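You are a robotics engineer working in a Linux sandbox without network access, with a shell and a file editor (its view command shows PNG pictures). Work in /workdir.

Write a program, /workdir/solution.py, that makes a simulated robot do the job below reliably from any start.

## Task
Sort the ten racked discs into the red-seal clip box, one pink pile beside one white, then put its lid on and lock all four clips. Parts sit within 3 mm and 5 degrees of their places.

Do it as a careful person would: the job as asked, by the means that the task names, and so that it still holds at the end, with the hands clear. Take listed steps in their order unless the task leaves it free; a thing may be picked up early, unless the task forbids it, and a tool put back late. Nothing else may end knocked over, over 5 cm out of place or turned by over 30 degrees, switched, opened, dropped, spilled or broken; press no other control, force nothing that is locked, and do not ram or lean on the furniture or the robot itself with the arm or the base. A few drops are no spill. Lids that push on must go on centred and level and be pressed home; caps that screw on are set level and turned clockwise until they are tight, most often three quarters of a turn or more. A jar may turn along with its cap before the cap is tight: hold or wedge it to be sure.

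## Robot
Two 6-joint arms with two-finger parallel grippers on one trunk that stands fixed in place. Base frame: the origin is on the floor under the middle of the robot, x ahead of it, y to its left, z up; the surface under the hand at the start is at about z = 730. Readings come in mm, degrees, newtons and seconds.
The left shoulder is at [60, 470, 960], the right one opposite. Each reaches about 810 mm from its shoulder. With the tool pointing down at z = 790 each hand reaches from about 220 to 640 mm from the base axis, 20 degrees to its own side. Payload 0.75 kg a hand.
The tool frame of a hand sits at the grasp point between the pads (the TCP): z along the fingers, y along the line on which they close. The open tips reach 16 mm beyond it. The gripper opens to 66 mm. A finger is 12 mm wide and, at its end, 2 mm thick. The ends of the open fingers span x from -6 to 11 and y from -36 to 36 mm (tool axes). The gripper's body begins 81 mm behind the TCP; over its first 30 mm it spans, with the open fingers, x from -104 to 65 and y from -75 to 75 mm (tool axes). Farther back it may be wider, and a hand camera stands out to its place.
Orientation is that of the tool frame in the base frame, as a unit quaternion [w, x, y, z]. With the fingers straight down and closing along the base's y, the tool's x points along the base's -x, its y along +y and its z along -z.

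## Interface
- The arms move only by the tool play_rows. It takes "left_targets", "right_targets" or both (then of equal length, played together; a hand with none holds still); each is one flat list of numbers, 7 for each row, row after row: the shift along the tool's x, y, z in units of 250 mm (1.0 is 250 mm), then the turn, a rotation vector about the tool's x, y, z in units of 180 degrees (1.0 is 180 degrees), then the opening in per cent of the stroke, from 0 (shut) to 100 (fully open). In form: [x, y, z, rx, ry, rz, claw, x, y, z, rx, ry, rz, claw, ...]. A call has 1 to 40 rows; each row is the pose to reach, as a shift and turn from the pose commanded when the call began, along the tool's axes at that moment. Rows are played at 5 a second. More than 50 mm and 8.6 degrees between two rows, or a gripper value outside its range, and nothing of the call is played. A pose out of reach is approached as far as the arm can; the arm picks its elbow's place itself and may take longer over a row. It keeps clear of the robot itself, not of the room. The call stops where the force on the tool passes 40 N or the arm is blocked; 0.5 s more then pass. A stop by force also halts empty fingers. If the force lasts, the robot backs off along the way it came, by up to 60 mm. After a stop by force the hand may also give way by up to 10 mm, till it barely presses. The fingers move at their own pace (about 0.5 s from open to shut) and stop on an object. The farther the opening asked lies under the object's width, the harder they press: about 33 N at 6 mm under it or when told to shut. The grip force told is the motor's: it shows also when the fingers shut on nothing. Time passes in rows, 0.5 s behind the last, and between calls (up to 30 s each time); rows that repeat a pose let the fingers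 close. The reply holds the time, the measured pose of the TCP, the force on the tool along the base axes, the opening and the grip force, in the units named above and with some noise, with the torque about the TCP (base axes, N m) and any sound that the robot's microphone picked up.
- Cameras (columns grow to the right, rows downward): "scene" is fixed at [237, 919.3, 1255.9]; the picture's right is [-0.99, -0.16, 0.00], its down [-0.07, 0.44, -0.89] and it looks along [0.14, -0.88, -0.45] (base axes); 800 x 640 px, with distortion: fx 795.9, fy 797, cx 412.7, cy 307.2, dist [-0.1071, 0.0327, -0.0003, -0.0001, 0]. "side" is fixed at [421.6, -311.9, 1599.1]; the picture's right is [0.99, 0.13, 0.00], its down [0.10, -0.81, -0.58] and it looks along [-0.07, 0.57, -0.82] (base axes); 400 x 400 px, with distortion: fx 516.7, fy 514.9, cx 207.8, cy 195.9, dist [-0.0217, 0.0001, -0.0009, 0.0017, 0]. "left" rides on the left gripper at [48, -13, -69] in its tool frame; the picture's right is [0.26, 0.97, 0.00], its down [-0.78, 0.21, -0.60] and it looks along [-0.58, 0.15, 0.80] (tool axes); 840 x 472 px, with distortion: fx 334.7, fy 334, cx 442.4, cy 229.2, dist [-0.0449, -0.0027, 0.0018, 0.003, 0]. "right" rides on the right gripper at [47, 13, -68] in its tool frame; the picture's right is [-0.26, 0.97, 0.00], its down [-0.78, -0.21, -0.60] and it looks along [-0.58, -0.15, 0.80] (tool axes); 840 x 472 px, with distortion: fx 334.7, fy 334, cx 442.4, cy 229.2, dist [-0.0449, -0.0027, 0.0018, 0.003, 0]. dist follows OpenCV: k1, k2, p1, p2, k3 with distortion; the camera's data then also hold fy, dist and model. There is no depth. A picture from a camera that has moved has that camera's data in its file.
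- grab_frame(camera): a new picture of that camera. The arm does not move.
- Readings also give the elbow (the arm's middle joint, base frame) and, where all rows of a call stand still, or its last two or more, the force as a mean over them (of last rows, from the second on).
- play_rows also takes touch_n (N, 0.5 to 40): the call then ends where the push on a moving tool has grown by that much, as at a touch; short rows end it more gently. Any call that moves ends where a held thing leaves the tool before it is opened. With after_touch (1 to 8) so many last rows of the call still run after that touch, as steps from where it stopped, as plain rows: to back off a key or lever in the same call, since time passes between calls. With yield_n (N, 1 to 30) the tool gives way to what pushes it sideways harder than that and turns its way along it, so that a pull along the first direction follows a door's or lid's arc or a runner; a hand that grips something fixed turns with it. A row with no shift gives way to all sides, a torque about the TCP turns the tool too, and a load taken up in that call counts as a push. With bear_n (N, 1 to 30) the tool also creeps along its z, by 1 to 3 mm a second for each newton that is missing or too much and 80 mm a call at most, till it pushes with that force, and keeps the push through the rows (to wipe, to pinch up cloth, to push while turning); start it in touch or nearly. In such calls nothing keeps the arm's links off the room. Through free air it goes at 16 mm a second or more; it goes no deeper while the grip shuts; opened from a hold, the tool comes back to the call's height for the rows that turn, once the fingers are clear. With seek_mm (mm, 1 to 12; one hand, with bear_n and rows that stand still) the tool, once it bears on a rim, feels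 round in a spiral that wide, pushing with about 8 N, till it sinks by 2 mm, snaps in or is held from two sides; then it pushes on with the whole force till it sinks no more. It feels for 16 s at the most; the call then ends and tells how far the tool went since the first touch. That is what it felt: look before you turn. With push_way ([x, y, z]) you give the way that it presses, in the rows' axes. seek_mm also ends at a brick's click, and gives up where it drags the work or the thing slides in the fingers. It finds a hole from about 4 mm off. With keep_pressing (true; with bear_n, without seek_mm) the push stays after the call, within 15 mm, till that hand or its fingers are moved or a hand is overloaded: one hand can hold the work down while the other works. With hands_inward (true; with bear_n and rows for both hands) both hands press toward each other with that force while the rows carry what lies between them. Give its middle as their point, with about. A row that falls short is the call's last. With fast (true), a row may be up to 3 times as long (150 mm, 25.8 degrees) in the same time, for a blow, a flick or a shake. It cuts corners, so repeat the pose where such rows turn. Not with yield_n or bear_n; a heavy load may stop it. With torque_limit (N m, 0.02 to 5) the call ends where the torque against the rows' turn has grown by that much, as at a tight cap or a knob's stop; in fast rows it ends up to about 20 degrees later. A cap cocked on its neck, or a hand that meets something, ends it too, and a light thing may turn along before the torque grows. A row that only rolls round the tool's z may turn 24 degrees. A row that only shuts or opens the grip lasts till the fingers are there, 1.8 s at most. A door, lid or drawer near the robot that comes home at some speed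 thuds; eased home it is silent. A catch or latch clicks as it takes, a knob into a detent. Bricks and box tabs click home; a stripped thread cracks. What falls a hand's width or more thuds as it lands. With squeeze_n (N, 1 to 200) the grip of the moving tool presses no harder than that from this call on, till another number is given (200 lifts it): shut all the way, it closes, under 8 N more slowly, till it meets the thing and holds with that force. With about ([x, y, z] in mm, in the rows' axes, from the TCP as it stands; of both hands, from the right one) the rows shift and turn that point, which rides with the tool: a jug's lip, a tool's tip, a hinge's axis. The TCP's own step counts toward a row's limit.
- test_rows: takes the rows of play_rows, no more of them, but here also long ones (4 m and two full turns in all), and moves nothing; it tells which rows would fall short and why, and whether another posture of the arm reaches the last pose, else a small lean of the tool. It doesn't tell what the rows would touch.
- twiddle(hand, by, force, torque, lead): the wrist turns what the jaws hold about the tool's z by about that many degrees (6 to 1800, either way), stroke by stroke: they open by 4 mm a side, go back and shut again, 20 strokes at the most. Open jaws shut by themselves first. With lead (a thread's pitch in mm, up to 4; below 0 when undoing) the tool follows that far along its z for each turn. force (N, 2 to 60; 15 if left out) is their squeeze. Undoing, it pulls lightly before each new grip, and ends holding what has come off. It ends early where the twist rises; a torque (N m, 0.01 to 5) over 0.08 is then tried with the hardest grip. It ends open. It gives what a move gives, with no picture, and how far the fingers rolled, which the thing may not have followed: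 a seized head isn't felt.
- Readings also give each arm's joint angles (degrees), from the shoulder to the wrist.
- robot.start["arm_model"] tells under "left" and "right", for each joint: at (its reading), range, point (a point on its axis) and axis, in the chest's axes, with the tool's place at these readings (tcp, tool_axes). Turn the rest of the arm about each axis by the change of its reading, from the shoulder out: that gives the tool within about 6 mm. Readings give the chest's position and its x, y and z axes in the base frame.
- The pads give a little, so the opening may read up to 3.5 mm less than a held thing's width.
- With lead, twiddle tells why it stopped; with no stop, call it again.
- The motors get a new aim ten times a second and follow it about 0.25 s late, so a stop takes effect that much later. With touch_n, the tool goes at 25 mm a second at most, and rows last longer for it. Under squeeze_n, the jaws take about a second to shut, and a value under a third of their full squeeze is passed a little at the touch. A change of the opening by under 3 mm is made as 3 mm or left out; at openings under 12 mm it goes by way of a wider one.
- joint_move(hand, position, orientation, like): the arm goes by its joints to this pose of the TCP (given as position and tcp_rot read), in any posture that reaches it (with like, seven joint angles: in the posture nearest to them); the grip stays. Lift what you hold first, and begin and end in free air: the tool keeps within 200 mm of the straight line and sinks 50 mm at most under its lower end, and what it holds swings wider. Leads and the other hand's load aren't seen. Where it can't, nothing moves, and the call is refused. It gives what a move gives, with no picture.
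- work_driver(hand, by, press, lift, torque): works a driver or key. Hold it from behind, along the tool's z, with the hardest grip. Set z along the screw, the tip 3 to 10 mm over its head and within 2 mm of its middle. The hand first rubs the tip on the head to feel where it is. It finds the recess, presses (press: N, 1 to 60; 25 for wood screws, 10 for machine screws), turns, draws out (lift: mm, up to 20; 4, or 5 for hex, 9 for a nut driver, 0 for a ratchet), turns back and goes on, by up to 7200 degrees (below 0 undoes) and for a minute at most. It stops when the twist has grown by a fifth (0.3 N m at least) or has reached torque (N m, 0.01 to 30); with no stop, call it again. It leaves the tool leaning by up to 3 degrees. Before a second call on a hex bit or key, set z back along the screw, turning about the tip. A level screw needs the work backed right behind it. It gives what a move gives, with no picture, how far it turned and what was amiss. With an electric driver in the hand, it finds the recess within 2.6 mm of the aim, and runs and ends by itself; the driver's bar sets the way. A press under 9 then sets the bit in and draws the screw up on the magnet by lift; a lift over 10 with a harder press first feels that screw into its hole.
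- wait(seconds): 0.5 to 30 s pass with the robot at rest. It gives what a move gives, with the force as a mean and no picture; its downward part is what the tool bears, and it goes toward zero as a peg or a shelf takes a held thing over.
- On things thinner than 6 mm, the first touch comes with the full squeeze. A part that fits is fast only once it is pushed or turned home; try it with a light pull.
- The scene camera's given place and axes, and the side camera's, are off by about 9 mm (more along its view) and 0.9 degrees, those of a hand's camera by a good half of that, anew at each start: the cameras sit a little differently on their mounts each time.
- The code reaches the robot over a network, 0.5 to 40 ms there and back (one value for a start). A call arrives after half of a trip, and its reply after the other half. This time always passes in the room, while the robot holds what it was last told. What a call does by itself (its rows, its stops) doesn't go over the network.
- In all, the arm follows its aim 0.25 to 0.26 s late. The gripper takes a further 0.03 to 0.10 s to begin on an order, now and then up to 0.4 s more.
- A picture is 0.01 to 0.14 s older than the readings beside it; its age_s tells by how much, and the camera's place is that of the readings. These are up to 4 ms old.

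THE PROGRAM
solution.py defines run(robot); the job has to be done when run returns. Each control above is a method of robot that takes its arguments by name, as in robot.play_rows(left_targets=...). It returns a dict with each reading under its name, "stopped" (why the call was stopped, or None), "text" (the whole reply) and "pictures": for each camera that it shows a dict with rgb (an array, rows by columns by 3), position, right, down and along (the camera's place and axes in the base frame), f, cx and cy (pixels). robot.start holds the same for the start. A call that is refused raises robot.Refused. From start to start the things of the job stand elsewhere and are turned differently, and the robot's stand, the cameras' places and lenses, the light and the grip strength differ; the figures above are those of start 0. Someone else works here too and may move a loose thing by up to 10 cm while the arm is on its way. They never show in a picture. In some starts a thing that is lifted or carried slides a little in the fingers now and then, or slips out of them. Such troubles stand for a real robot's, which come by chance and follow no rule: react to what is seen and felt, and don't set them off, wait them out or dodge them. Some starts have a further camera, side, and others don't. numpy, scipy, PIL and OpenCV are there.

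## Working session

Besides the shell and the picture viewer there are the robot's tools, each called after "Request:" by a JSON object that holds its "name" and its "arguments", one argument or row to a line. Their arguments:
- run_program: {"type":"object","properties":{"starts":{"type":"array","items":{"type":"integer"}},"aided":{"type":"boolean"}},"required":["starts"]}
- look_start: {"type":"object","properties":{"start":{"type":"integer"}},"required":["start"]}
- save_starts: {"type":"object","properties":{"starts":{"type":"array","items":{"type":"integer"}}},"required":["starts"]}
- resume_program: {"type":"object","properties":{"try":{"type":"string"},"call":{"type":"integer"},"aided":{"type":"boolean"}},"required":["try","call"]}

Start 0 reads:
time_s: 0.0
left_position: [392.6, 388.9, 1057.5]
left_tcp_rot: [-0.007, 0.001, 1.0, 0.003]
left_wrist_force: [1.3, -0.4, 0.4]
left_torque: [-0.05, 0.0, -0.04]
left_gripper_width: 66.0
left_grasp_force: 0.1
left_joint angles: [13.8, -2.7, 0.0, 93.7, -0.1, 89.9, 13.6]
left_elbow: [103.9, 458.9, 1261.9]
right_position: [287.0, -16.3, 981.2]
right_tcp_rot: [-0.005, -0.002, 1.0, -0.007]
right_wrist_force: [0.1, 1.7, 1.0]
right_torque: [-0.04, 0.0, 0.03]
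right_gripper_width: 66.0
right_grasp_force: 0.1
right_joint angles: [63.3, 32.3, 0.0, 57.8, 0.2, 90.8, 63.1]
right_elbow: [154.1, -282.0, 1182.0]
chest position: [-0.0, 0.1, 960.1]
chest axes: [[1.0, -0.0002, 0.0], [0.0002, 1.0, 0.0], [0.0, 0.0, 1.0]]
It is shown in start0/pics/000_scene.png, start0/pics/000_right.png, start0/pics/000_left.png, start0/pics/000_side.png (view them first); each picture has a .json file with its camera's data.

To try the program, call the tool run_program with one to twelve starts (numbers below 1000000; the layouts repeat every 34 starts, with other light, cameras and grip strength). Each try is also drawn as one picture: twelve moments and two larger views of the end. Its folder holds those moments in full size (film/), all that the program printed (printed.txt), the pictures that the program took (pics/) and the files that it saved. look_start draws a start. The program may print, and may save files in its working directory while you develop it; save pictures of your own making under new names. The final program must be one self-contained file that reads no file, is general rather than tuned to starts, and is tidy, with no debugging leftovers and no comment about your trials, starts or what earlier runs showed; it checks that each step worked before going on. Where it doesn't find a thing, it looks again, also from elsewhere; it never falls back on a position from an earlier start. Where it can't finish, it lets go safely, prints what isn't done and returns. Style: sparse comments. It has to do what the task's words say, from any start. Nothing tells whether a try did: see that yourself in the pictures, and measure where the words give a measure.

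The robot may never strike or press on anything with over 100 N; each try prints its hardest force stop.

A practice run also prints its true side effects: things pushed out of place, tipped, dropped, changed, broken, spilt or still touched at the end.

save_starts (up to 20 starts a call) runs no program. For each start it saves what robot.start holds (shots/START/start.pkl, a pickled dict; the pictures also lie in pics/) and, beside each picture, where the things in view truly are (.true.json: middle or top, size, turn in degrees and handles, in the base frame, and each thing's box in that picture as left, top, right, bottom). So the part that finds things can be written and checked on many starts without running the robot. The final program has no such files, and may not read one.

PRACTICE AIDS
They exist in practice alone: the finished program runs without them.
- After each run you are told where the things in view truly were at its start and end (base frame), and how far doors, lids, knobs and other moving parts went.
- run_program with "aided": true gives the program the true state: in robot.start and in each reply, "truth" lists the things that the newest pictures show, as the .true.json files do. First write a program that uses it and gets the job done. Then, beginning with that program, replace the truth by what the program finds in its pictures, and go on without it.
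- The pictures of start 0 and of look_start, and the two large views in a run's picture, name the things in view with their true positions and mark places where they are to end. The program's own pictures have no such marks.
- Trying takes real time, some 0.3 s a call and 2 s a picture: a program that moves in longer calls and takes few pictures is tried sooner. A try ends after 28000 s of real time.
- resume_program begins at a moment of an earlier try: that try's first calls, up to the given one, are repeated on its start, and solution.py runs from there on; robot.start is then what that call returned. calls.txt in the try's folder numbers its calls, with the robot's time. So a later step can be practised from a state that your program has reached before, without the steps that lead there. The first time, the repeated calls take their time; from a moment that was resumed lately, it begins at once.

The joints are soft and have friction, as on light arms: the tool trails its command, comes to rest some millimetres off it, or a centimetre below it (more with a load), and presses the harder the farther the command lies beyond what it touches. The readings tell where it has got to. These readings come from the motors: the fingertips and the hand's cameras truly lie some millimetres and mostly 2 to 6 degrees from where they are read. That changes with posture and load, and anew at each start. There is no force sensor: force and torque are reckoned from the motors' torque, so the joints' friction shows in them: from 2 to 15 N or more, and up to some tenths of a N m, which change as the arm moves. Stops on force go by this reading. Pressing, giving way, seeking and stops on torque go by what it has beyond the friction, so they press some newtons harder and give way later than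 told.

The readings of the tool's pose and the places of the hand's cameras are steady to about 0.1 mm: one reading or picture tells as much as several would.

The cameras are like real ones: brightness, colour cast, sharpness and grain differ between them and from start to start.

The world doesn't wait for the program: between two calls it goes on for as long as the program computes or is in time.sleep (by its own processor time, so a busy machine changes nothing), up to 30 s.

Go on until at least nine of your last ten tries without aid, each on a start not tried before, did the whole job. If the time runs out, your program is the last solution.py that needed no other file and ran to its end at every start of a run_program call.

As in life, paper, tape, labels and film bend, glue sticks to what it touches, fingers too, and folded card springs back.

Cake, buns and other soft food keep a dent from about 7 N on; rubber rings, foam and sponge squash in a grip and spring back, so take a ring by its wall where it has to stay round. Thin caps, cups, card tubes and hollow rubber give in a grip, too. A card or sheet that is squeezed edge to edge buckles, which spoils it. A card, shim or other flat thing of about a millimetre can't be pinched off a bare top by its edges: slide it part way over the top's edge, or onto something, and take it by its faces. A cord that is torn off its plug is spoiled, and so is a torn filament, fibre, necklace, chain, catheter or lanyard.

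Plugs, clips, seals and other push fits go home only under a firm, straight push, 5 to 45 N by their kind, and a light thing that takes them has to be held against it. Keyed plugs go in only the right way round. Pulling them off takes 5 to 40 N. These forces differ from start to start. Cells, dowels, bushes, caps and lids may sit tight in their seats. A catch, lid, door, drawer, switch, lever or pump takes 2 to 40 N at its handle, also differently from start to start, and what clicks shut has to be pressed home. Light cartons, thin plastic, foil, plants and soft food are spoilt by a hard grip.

```bash
cd /workdir && ls -laR . | head -50 && for f in start0/pics/*.json; do echo $f; cat $f; echo; done; nproc; free -g; python3 -c "import numpy, scipy, cv2, PIL; print(numpy.__version__, scipy.__version__, cv2.__version__, PIL.__version__)"; python3 --version
```

```text
.:
total 16
drwxr-xr-x  4 agent agent 4096 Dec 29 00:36 .
drwxr-xr-x 22 root  root  4096 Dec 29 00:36 ..
drwxr-xr-x  2 agent agent 4096 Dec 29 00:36 pics
drwxr-xr-x  3 agent agent 4096 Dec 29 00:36 start0

./pics:
total 8
drwxr-xr-x 2 agent agent 4096 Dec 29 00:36 .
drwxr-xr-x 4 agent agent 4096 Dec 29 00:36 ..

./start0:
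total 12
drwxr-xr-x 3 agent agent 4096 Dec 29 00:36 .
drwxr-xr-x 4 agent agent 4096 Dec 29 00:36 ..
drwxr-xr-x 2 agent agent 4096 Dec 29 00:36 pics

./start0/pics:
total 2040
drwxr-xr-x 2 agent agent   4096 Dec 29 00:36 .
drwxr-xr-x 3 agent agent   4096 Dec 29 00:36 ..
-rw-r--r-- 1 agent agent    273 Jan  1  1970 000_left.json
-rw-r--r-- 1 agent agent 491031 Jan  1  1970 000_left.png
-rw-r--r-- 1 agent agent    273 Jan  1  1970 000_right.json
-rw-r--r-- 1 agent agent 571217 Jan  1  1970 000_right.png
-rw-r--r-- 1 agent agent    275 Jan  1  1970 000_scene.json
-rw-r--r-- 1 agent agent 740338 Jan  1  1970 000_scene.png
-rw-r--r-- 1 agent agent    273 Jan  1  1970 000_side.json
-rw-r--r-- 1 agent agent 255363 Jan  1  1970 000_side.png
start0/pics/000_left.json
{"position": [346.0, 375.1, 1127.8], "right": [-0.2544, 0.9671, 0.0101], "down": [0.7852, 0.2004, 0.5859], "along": [0.5646, 0.157, -0.8103], "f": 334.7, "cx": 442.4, "cy": 229.2, "fy": 334.0, "dist": [-0.0449, -0.0027, 0.0018, 0.003, 0], "model": "radial", "age_s": 0.046}
start0/pics/000_right.json
{"position": [240.8, -2.8, 1049.8], "right": [0.2533, 0.9673, -0.0155], "down": [0.7832, -0.1956, 0.5903], "along": [0.568, -0.1616, -0.807], "f": 334.7, "cx": 442.4, "cy": 229.2, "fy": 334.0, "dist": [-0.0449, -0.0027, 0.0018, 0.003, 0], "model": "radial", "age_s": 0.047}
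start0/pics/000_scene.json
{"position": [237.0, 919.3, 1255.9], "right": [-0.9877, -0.1566, 0.0], "down": [-0.07, 0.4417, -0.8944], "along": [0.1401, -0.8834, -0.4472], "f": 795.9, "cx": 412.7, "cy": 307.2, "fy": 797.0, "dist": [-0.1071, 0.0327, -0.0003, -0.0001, 0], "model": "radial", "age_s": 0.047}
start0/pics/000_side.json
{"position": [421.6, -311.9, 1599.1], "right": [0.992, 0.1265, 0.0], "down": [0.1033, -0.8097, -0.5776], "along": [-0.0731, 0.573, -0.8163], "f": 516.7, "cx": 207.8, "cy": 195.9, "fy": 514.9, "dist": [-0.0217, 0.0001, -0.0009, 0.0017, 0], "model": "radial", "age_s": 0.045}
2
               total        used        free      shared  buff/cache   available
Mem:               3           0           3           0           0           3
Swap:              0           0           0
2.3.5 1.16.1 4.12.0 12.3.0
Python 3.13.15
```

View /workdir/start0/pics/000_scene.png

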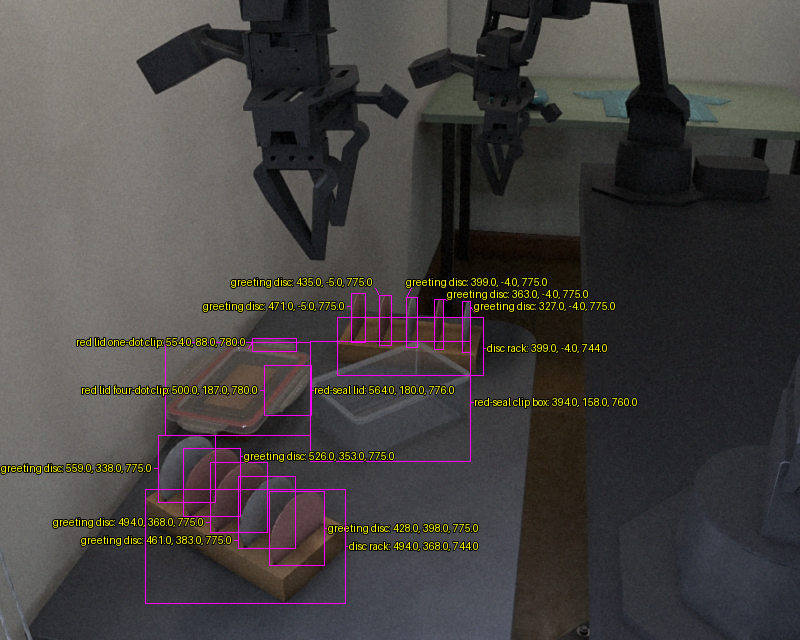

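View /workdir/start0/pics/000_right.png

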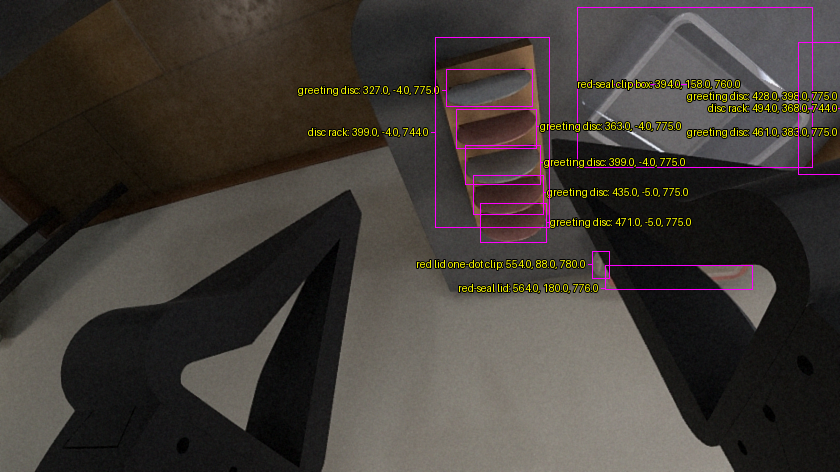

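View /workdir/start0/pics/000_left.png

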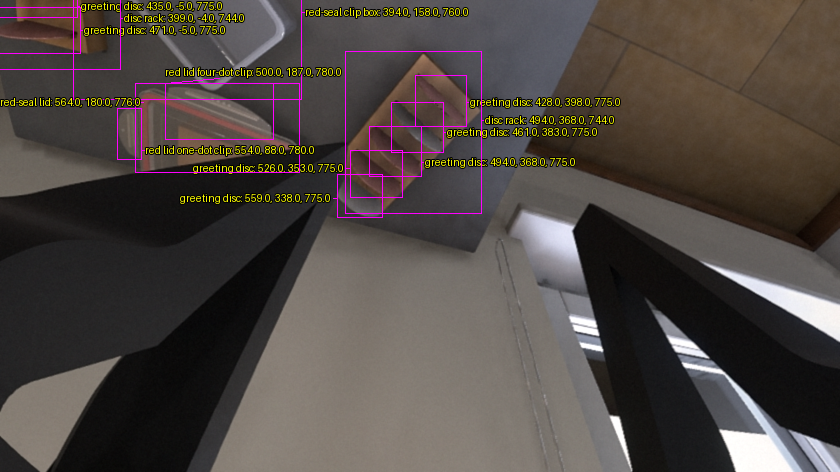

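View /workdir/start0/pics/000_side.png

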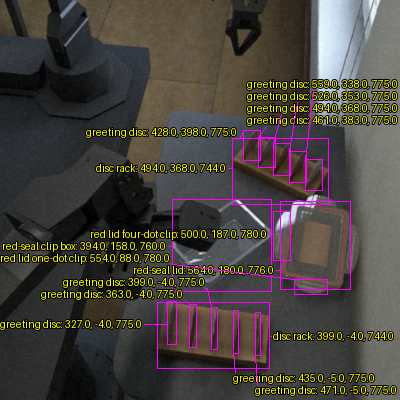

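Request:
{"name": "save_starts", "arguments": {
  "starts": [0,1,2,3,4,5,6,7,8,9,10,11,12,13,14,15,16,17,18,19]
}}

```text
shots/0: start.pkl, pics/000_scene.true.json, pics/000_right.true.json, pics/000_left.true.json, pics/000_side.true.json
shots/1: start.pkl, pics/000_scene.true.json, pics/000_right.true.json, pics/000_left.true.json, pics/000_side.true.json
shots/2: start.pkl, pics/000_scene.true.json, pics/000_right.true.json, pics/000_left.true.json, pics/000_side.true.json
shots/3: start.pkl, pics/000_scene.true.json, pics/000_right.true.json, pics/000_left.true.json, pics/000_side.true.json
shots/4: start.pkl, pics/000_scene.true.json, pics/000_right.true.json, pics/000_left.true.json, pics/000_side.true.json
shots/5: start.pkl, pics/000_scene.true.json, pics/000_right.true.json, pics/000_left.true.json, pics/000_side.true.json
shots/6: start.pkl, pics/000_scene.true.json, pics/000_right.true.json, pics/000_left.true.json, pics/000_side.true.json
shots/7: start.pkl, pics/000_scene.true.json, pics/000_right.true.json, pics/000_left.true.json, pics/000_side.true.json
shots/8: start.pkl, pics/000_scene.true.json, pics/000_right.true.json, pics/000_left.true.json, pics/000_side.true.json
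shots/9: start.pkl, pics/000_scene.true.json, pics/000_right.true.json, pics/000_left.true.json, pics/000_side.true.json
shots/10: start.pkl, pics/000_scene.true.json, pics/000_right.true.json, pics/000_left.true.json, pics/000_side.true.json
shots/11: start.pkl, pics/000_scene.true.json, pics/000_right.true.json, pics/000_left.true.json, pics/000_side.true.json
shots/12: start.pkl, pics/000_scene.true.json, pics/000_right.true.json, pics/000_left.true.json, pics/000_side.true.json
shots/13: start.pkl, pics/000_scene.true.json, pics/000_right.true.json, pics/000_left.true.json, pics/000_side.true.json
shots/14: start.pkl, pics/000_scene.true.json, pics/000_right.true.json, pics/000_left.true.json, pics/000_side.true.json
shots/15: start.pkl, pics/000_scene.true.json, pics/000_right.true.json, pics/000_left.true.json, pics/000_side.true.json
shots/16: start.pkl, pics/000_scene.true.json, pics/000_right.true.json, pics/000_left.true.json, pics/000_side.true.json
shots/17: start.pkl, pics/000_scene.true.json, pics/000_right.true.json, pics/000_left.true.json, pics/000_side.true.json
shots/18: start.pkl, pics/000_scene.true.json, pics/000_right.true.json, pics/000_left.true.json, pics/000_side.true.json
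shots/19: start.pkl, pics/000_scene.true.json, pics/000_right.true.json, pics/000_left.true.json, pics/000_side.true.json
```

```bash
cd /workdir && ls -R shots/0; cat shots/0/pics/000_scene.true.json; echo; python3 -c "
import pickle
s=pickle.load(open('shots/0/start.pkl','rb'))
for k,v in s.items():
    if k=='pictures':
        for c,p in v.items():
            print(c,{a:(b.shape if a=='rgb' else b) for a,b in p.items()})
    else: print(k,':',v)
"
```

```text
shots/0:
pics
start.pkl

shots/0/pics:
000_left.json
000_left.png
000_left.true.json
000_right.json
000_right.png
000_right.true.json
000_scene.json
000_scene.png
000_scene.true.json
000_side.json
000_side.png
000_side.true.json
{"time_s": 0.0, "things": [{"name": "red-seal clip box", "centre": [394.0, 158.0, 760.0], "size": [159.0, 104.0, 60.0], "yaw": -133.0, "tilt": 0, "foot_top_z": [730.0, 790.0], "box": [310, 341, 470, 461]}, {"name": "greeting disc", "centre": [428.0, 398.0, 775.0], "size": [70.0, 70.0, 1.0], "yaw": -115.0, "tilt": 90, "foot_top_z": [735.0, 814.0], "box": [269, 491, 324, 565]}, {"name": "greeting disc", "centre": [461.0, 383.0, 775.0], "size": [70.0, 70.0, 1.0], "yaw": -115.0, "tilt": 90, "foot_top_z": [735.0, 814.0], "box": [238, 476, 295, 548]}, {"name": "greeting disc", "centre": [494.0, 368.0, 775.0], "size": [70.0, 70.0, 1.0], "yaw": -115.0, "tilt": 90, "foot_top_z": [735.0, 814.0], "box": [210, 462, 267, 532]}, {"name": "greeting disc", "centre": [526.0, 353.0, 775.0], "size": [70.0, 70.0, 1.0], "yaw": -115.0, "tilt": 90, "foot_top_z": [735.0, 814.0], "box": [183, 448, 240, 516]}, {"name": "greeting disc", "centre": [559.0, 338.0, 775.0], "size": [70.0, 70.0, 1.0], "yaw": -115.0, "tilt": 90, "foot_top_z": [735.0, 814.0], "box": [158, 435, 215, 502]}, {"name": "greeting disc", "centre":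 [327.0, -4.0, 775.0], "size": [70.0, 70.0, 1.0], "yaw": -90.0, "tilt": 90, "foot_top_z": [735.0, 814.0], "box": [462, 301, 470, 352]}, {"name": "greeting disc", "centre": [363.0, -4.0, 775.0], "size": [70.0, 70.0, 1.0], "yaw": -90.0, "tilt": 90, "foot_top_z": [735.0, 814.0], "box": [434, 299, 443, 349]}, {"name": "greeting disc", "centre": [399.0, -4.0, 775.0], "size": [70.0, 70.0, 1.0], "yaw": -90.0, "tilt": 90, "foot_top_z": [735.0, 814.0], "box": [406, 297, 417, 347]}, {"name": "greeting disc", "centre": [435.0, -5.0, 775.0], "size": [70.0, 70.0, 1.0], "yaw": -90.0, "tilt": 90, "foot_top_z": [735.0, 814.0], "box": [379, 295, 391, 345]}, {"name": "greeting disc", "centre": [471.0, -5.0, 775.0], "size": [70.0, 70.0, 1.0], "yaw": -90.0, "tilt": 90, "foot_top_z": [735.0, 814.0], "box": [351, 293, 365, 342]}, {"name": "red-seal lid", "centre": [564.0, 180.0, 776.0], "size": [165.0, 110.0, 10.0], "yaw": -96.0, "tilt": 0, "foot_top_z": [771.0, 781.0], "box": [165, 342, 310, 435]}, {"name": "disc rack", "centre": [399.0, -4.0, 744.0], "size": [82.0, 180.0, 28.0], "yaw": -90.0, "tilt": 0, "foot_top_z": [730.0, 758.0], "box": [337, 317, 483, 375]}, {"name": "disc rack", "centre": [494.0, 368.0, 744.0], "size": [82.0, 180.0, 28.0], "yaw": -115.0, "tilt": 0, "foot_top_z": [730.0, 758.0], "box": [145, 489, 345, 603]}, {"name": "red lid one-dot clip", "centre": [554.0, 88.0, 780.0], "handles": [[553.0, 80.0, 780.0]], "moves": "turns", "axis": [0.99, -0.11, 0.0], "pivot": [555.0, 98.0, 779.0], "now": 0.0, "shut_open": [90.0, 0.0], "box": [252, 338, 296, 351]}, {"name": "red lid four-dot clip", "centre": [500.0, 187.0, 780.0], "handles": [[492.0, 188.0, 780.0]], "moves": "turns", "axis": [-0.11, -0.99, 0.0], "pivot": [510.0, 186.0, 779.0], "now": 0.0, "shut_open": [90.0, 0.0], "box":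 [264, 365, 311, 415]}]}
stopped : None
text : time_s: 0.0
left_position: [392.6, 388.9, 1057.5]
left_tcp_rot: [-0.007, 0.001, 1.0, 0.003]
left_wrist_force: [1.3, -0.4, 0.4]
left_torque: [-0.05, 0.0, -0.04]
left_gripper_width: 66.0
left_grasp_force: 0.1
left_joint angles: [13.8, -2.7, 0.0, 93.7, -0.1, 89.9, 13.6]
left_elbow: [103.9, 458.9, 1261.9]
right_position: [287.0, -16.3, 981.2]
right_tcp_rot: [-0.005, -0.002, 1.0, -0.007]
right_wrist_force: [0.1, 1.7, 1.0]
right_torque: [-0.04, 0.0, 0.03]
right_gripper_width: 66.0
right_grasp_force: 0.1
right_joint angles: [63.3, 32.3, 0.0, 57.8, 0.2, 90.8, 63.1]
right_elbow: [154.1, -282.0, 1182.0]
chest position: [-0.0, 0.1, 960.1]
chest axes: [[1.0, -0.0002, 0.0], [0.0002, 1.0, 0.0], [0.0, 0.0, 1.0]]
time_s : 0.0
left_position : [392.6, 388.9, 1057.5]
left_tcp_rot : [-0.007, 0.001, 1.0, 0.003]
left_wrist_force : [1.3, -0.4, 0.4]
left_torque : [-0.05, 0.0, -0.04]
left_gripper_width : 66.0
left_grasp_force : 0.1
left_joint angles : [13.8, -2.7, 0.0, 93.7, -0.1, 89.9, 13.6]
left_elbow : [103.9, 458.9, 1261.9]
right_position : [287.0, -16.3, 981.2]
right_tcp_rot : [-0.005, -0.002, 1.0, -0.007]
right_wrist_force : [0.1, 1.7, 1.0]
right_torque : [-0.04, 0.0, 0.03]
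right_gripper_width : 66.0
right_grasp_force : 0.1
right_joint angles : [63.3, 32.3, 0.0, 57.8, 0.2, 90.8, 63.1]
right_elbow : [154.1, -282.0, 1182.0]
chest position : [-0.0, 0.1, 960.1]
chest axes : [[1.0, -0.0002, 0.0], [0.0002, 1.0, 0.0], [0.0, 0.0, 1.0]]
scene {'position': array([ 237. ,  919.3, 1255.9]), 'right': array([-0.9877, -0.1566,  0.    ]), 'down': array([-0.07  ,  0.4417, -0.8944]), 'along': array([ 0.1401, -0.8834, -0.4472]), 'f': 795.9, 'cx': 412.7, 'cy': 307.2, 'fy': 797.0, 'dist': array([-1.071e-01,  3.270e-02, -3.000e-04, -1.000e-04,  0.000e+00]), 'model': 'radial', 'age_s': 0.047, 'rgb': (640, 800, 3)}
right {'position': array([ 240.8,   -2.8, 1049.8]), 'right': array([ 0.2533,  0.9673, -0.0155]), 'down': array([ 0.7832, -0.1956,  0.5903]), 'along': array([ 0.568 , -0.1616, -0.807 ]), 'f': 334.7, 'cx': 442.4, 'cy': 229.2, 'fy': 334.0, 'dist': array([-0.0449, -0.0027,  0.0018,  0.003 ,  0.    ]), 'model': 'radial', 'age_s': 0.047, 'rgb': (472, 840, 3)}
left {'position': array([ 346. ,  375.1, 1127.8]), 'right': array([-0.2544,  0.9671,  0.0101]), 'down': array([0.7852, 0.2004, 0.5859]), 'along': array([ 0.5646,  0.157 , -0.8103]), 'f': 334.7, 'cx': 442.4, 'cy': 229.2, 'fy': 334.0, 'dist': array([-0.0449, -0.0027,  0.0018,  0.003 ,  0.    ]), 'model': 'radial', 'age_s': 0.046, 'rgb': (472, 840, 3)}
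side {'position': array([ 421.6, -311.9, 1599.1]), 'right': array([0.992 , 0.1265, 0.    ]), 'down': array([ 0.1033, -0.8097, -0.5776]), 'along': array([-0.0731,  0.573 , -0.8163]), 'f': 516.7, 'cx': 207.8, 'cy': 195.9, 'fy': 514.9, 'dist': array([-0.0217,  0.0001, -0.0009,  0.0017,  0.    ]), 'model': 'radial', 'age_s': 0.045, 'rgb': (400, 400, 3)}
arm_model : {'left': {'at': [13.75, -2.67, 0.0, 93.66, -0.13, 89.91, 13.65], 'range': [[-175.0, 175.0], [-104.0, 70.0], [0.0, 0.0], [2.0, 178.0], [-175.0, 175.0], [-105.0, 126.0], [-175.0, 175.0]], 'point': [[60.0, 470.0, -48.1], [60.0, 470.0, 0.0], [60.0, 470.0, 0.0], [104.2, 459.2, 302.4], [298.5, 411.6, 299.0], [395.6, 387.9, 297.2], [394.0, 388.5, 192.5]], 'axis': [[0.0, 0.0, -1.0], [0.2377, 0.9713, 0.0], [0.0, 0.0, 0.0], [0.2377, 0.9713, 0.0], [-0.9712, 0.2377, 0.0173], [0.2378, 0.9713, 0.0023], [0.0148, -0.006, 0.9999]], 'slides': [False, False, False, False, False, False, False], 'tcp': [392.7, 389.1, 97.5], 'tool_axes': [[-0.9999, 0.001, 0.014], [0.0011, 1.0, 0.006], [-0.014, 0.006, -0.9999]]}, 'right': {'at': [63.35, 32.32, 0.0, 57.81, 0.19, 90.83, 63.11], 'range': [[-175.0, 175.0], [-104.0, 70.0], [0.0, 0.0], [2.0, 178.0], [-175.0, 175.0], [-105.0, 126.0], [-175.0, 175.0]], 'point': [[60.0, -470.0, -48.0], [60.0, -470.0, 0.0], [60.0, -470.0, 0.0], [154.5, -281.7, 221.7], [244.2, -102.9, 221.2], [289.1, -13.5, 221.0], [288.0, -15.0, 116.3]], 'axis': [[0.0, 0.0, 1.0], [-0.8938, 0.4485, 0.0], [0.0, 0.0, 0.0], [-0.8938, 0.4485, 0.0], [0.4485, 0.8938, -0.0023], [-0.8938, 0.4485, 0.0033], [-0.0105, -0.0136, -0.9999]], 'slides': [False, False, False, False, False, False, False], 'tcp': [287.1, -16.2, 21.3], 'tool_axes': [[-0.9999, -0.0033, 0.0098], [-0.0034, 0.9999, -0.0135], [-0.0097, -0.0136, -0.9999]]}}
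```

Request:
{"name": "save_starts", "arguments": {
  "starts": [20,21,22,23,24,25,26,27,28,29,30,31,32,33,34,35,36,37,38,39]
}}

```text
shots/20: start.pkl, pics/000_scene.true.json, pics/000_right.true.json, pics/000_left.true.json, pics/000_side.true.json
shots/21: start.pkl, pics/000_scene.true.json, pics/000_right.true.json, pics/000_left.true.json, pics/000_side.true.json
shots/22: start.pkl, pics/000_scene.true.json, pics/000_right.true.json, pics/000_left.true.json, pics/000_side.true.json
shots/23: start.pkl, pics/000_scene.true.json, pics/000_right.true.json, pics/000_left.true.json, pics/000_side.true.json
shots/24: start.pkl, pics/000_scene.true.json, pics/000_right.true.json, pics/000_left.true.json, pics/000_side.true.json
shots/25: start.pkl, pics/000_scene.true.json, pics/000_right.true.json, pics/000_left.true.json, pics/000_side.true.json
shots/26: start.pkl, pics/000_scene.true.json, pics/000_right.true.json, pics/000_left.true.json, pics/000_side.true.json
shots/27: start.pkl, pics/000_scene.true.json, pics/000_right.true.json, pics/000_left.true.json, pics/000_side.true.json
shots/28: start.pkl, pics/000_scene.true.json, pics/000_right.true.json, pics/000_left.true.json, pics/000_side.true.json
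shots/29: start.pkl, pics/000_scene.true.json, pics/000_right.true.json, pics/000_left.true.json, pics/000_side.true.json
shots/30: start.pkl, pics/000_scene.true.json, pics/000_right.true.json, pics/000_left.true.json, pics/000_side.true.json
shots/31: start.pkl, pics/000_scene.true.json, pics/000_right.true.json, pics/000_left.true.json, pics/000_side.true.json
shots/32: start.pkl, pics/000_scene.true.json, pics/000_right.true.json, pics/000_left.true.json, pics/000_side.true.json
shots/33: start.pkl, pics/000_scene.true.json, pics/000_right.true.json, pics/000_left.true.json, pics/000_side.true.json
shots/34: start.pkl, pics/000_scene.true.json, pics/000_right.true.json, pics/000_left.true.json, pics/000_side.true.json
shots/35: start.pkl, pics/000_scene.true.json, pics/000_right.true.json, pics/000_left.true.json, pics/000_side.true.json
shots/36: start.pkl, pics/000_scene.true.json, pics/000_right.true.json, pics/000_left.true.json, pics/000_side.true.json
shots/37: start.pkl, pics/000_scene.true.json, pics/000_right.true.json, pics/000_left.true.json, pics/000_side.true.json
shots/38: start.pkl, pics/000_scene.true.json, pics/000_right.true.json, pics/000_left.true.json, pics/000_side.true.json
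shots/39: start.pkl, pics/000_scene.true.json, pics/000_right.true.json, pics/000_left.true.json, pics/000_side.true.json
```

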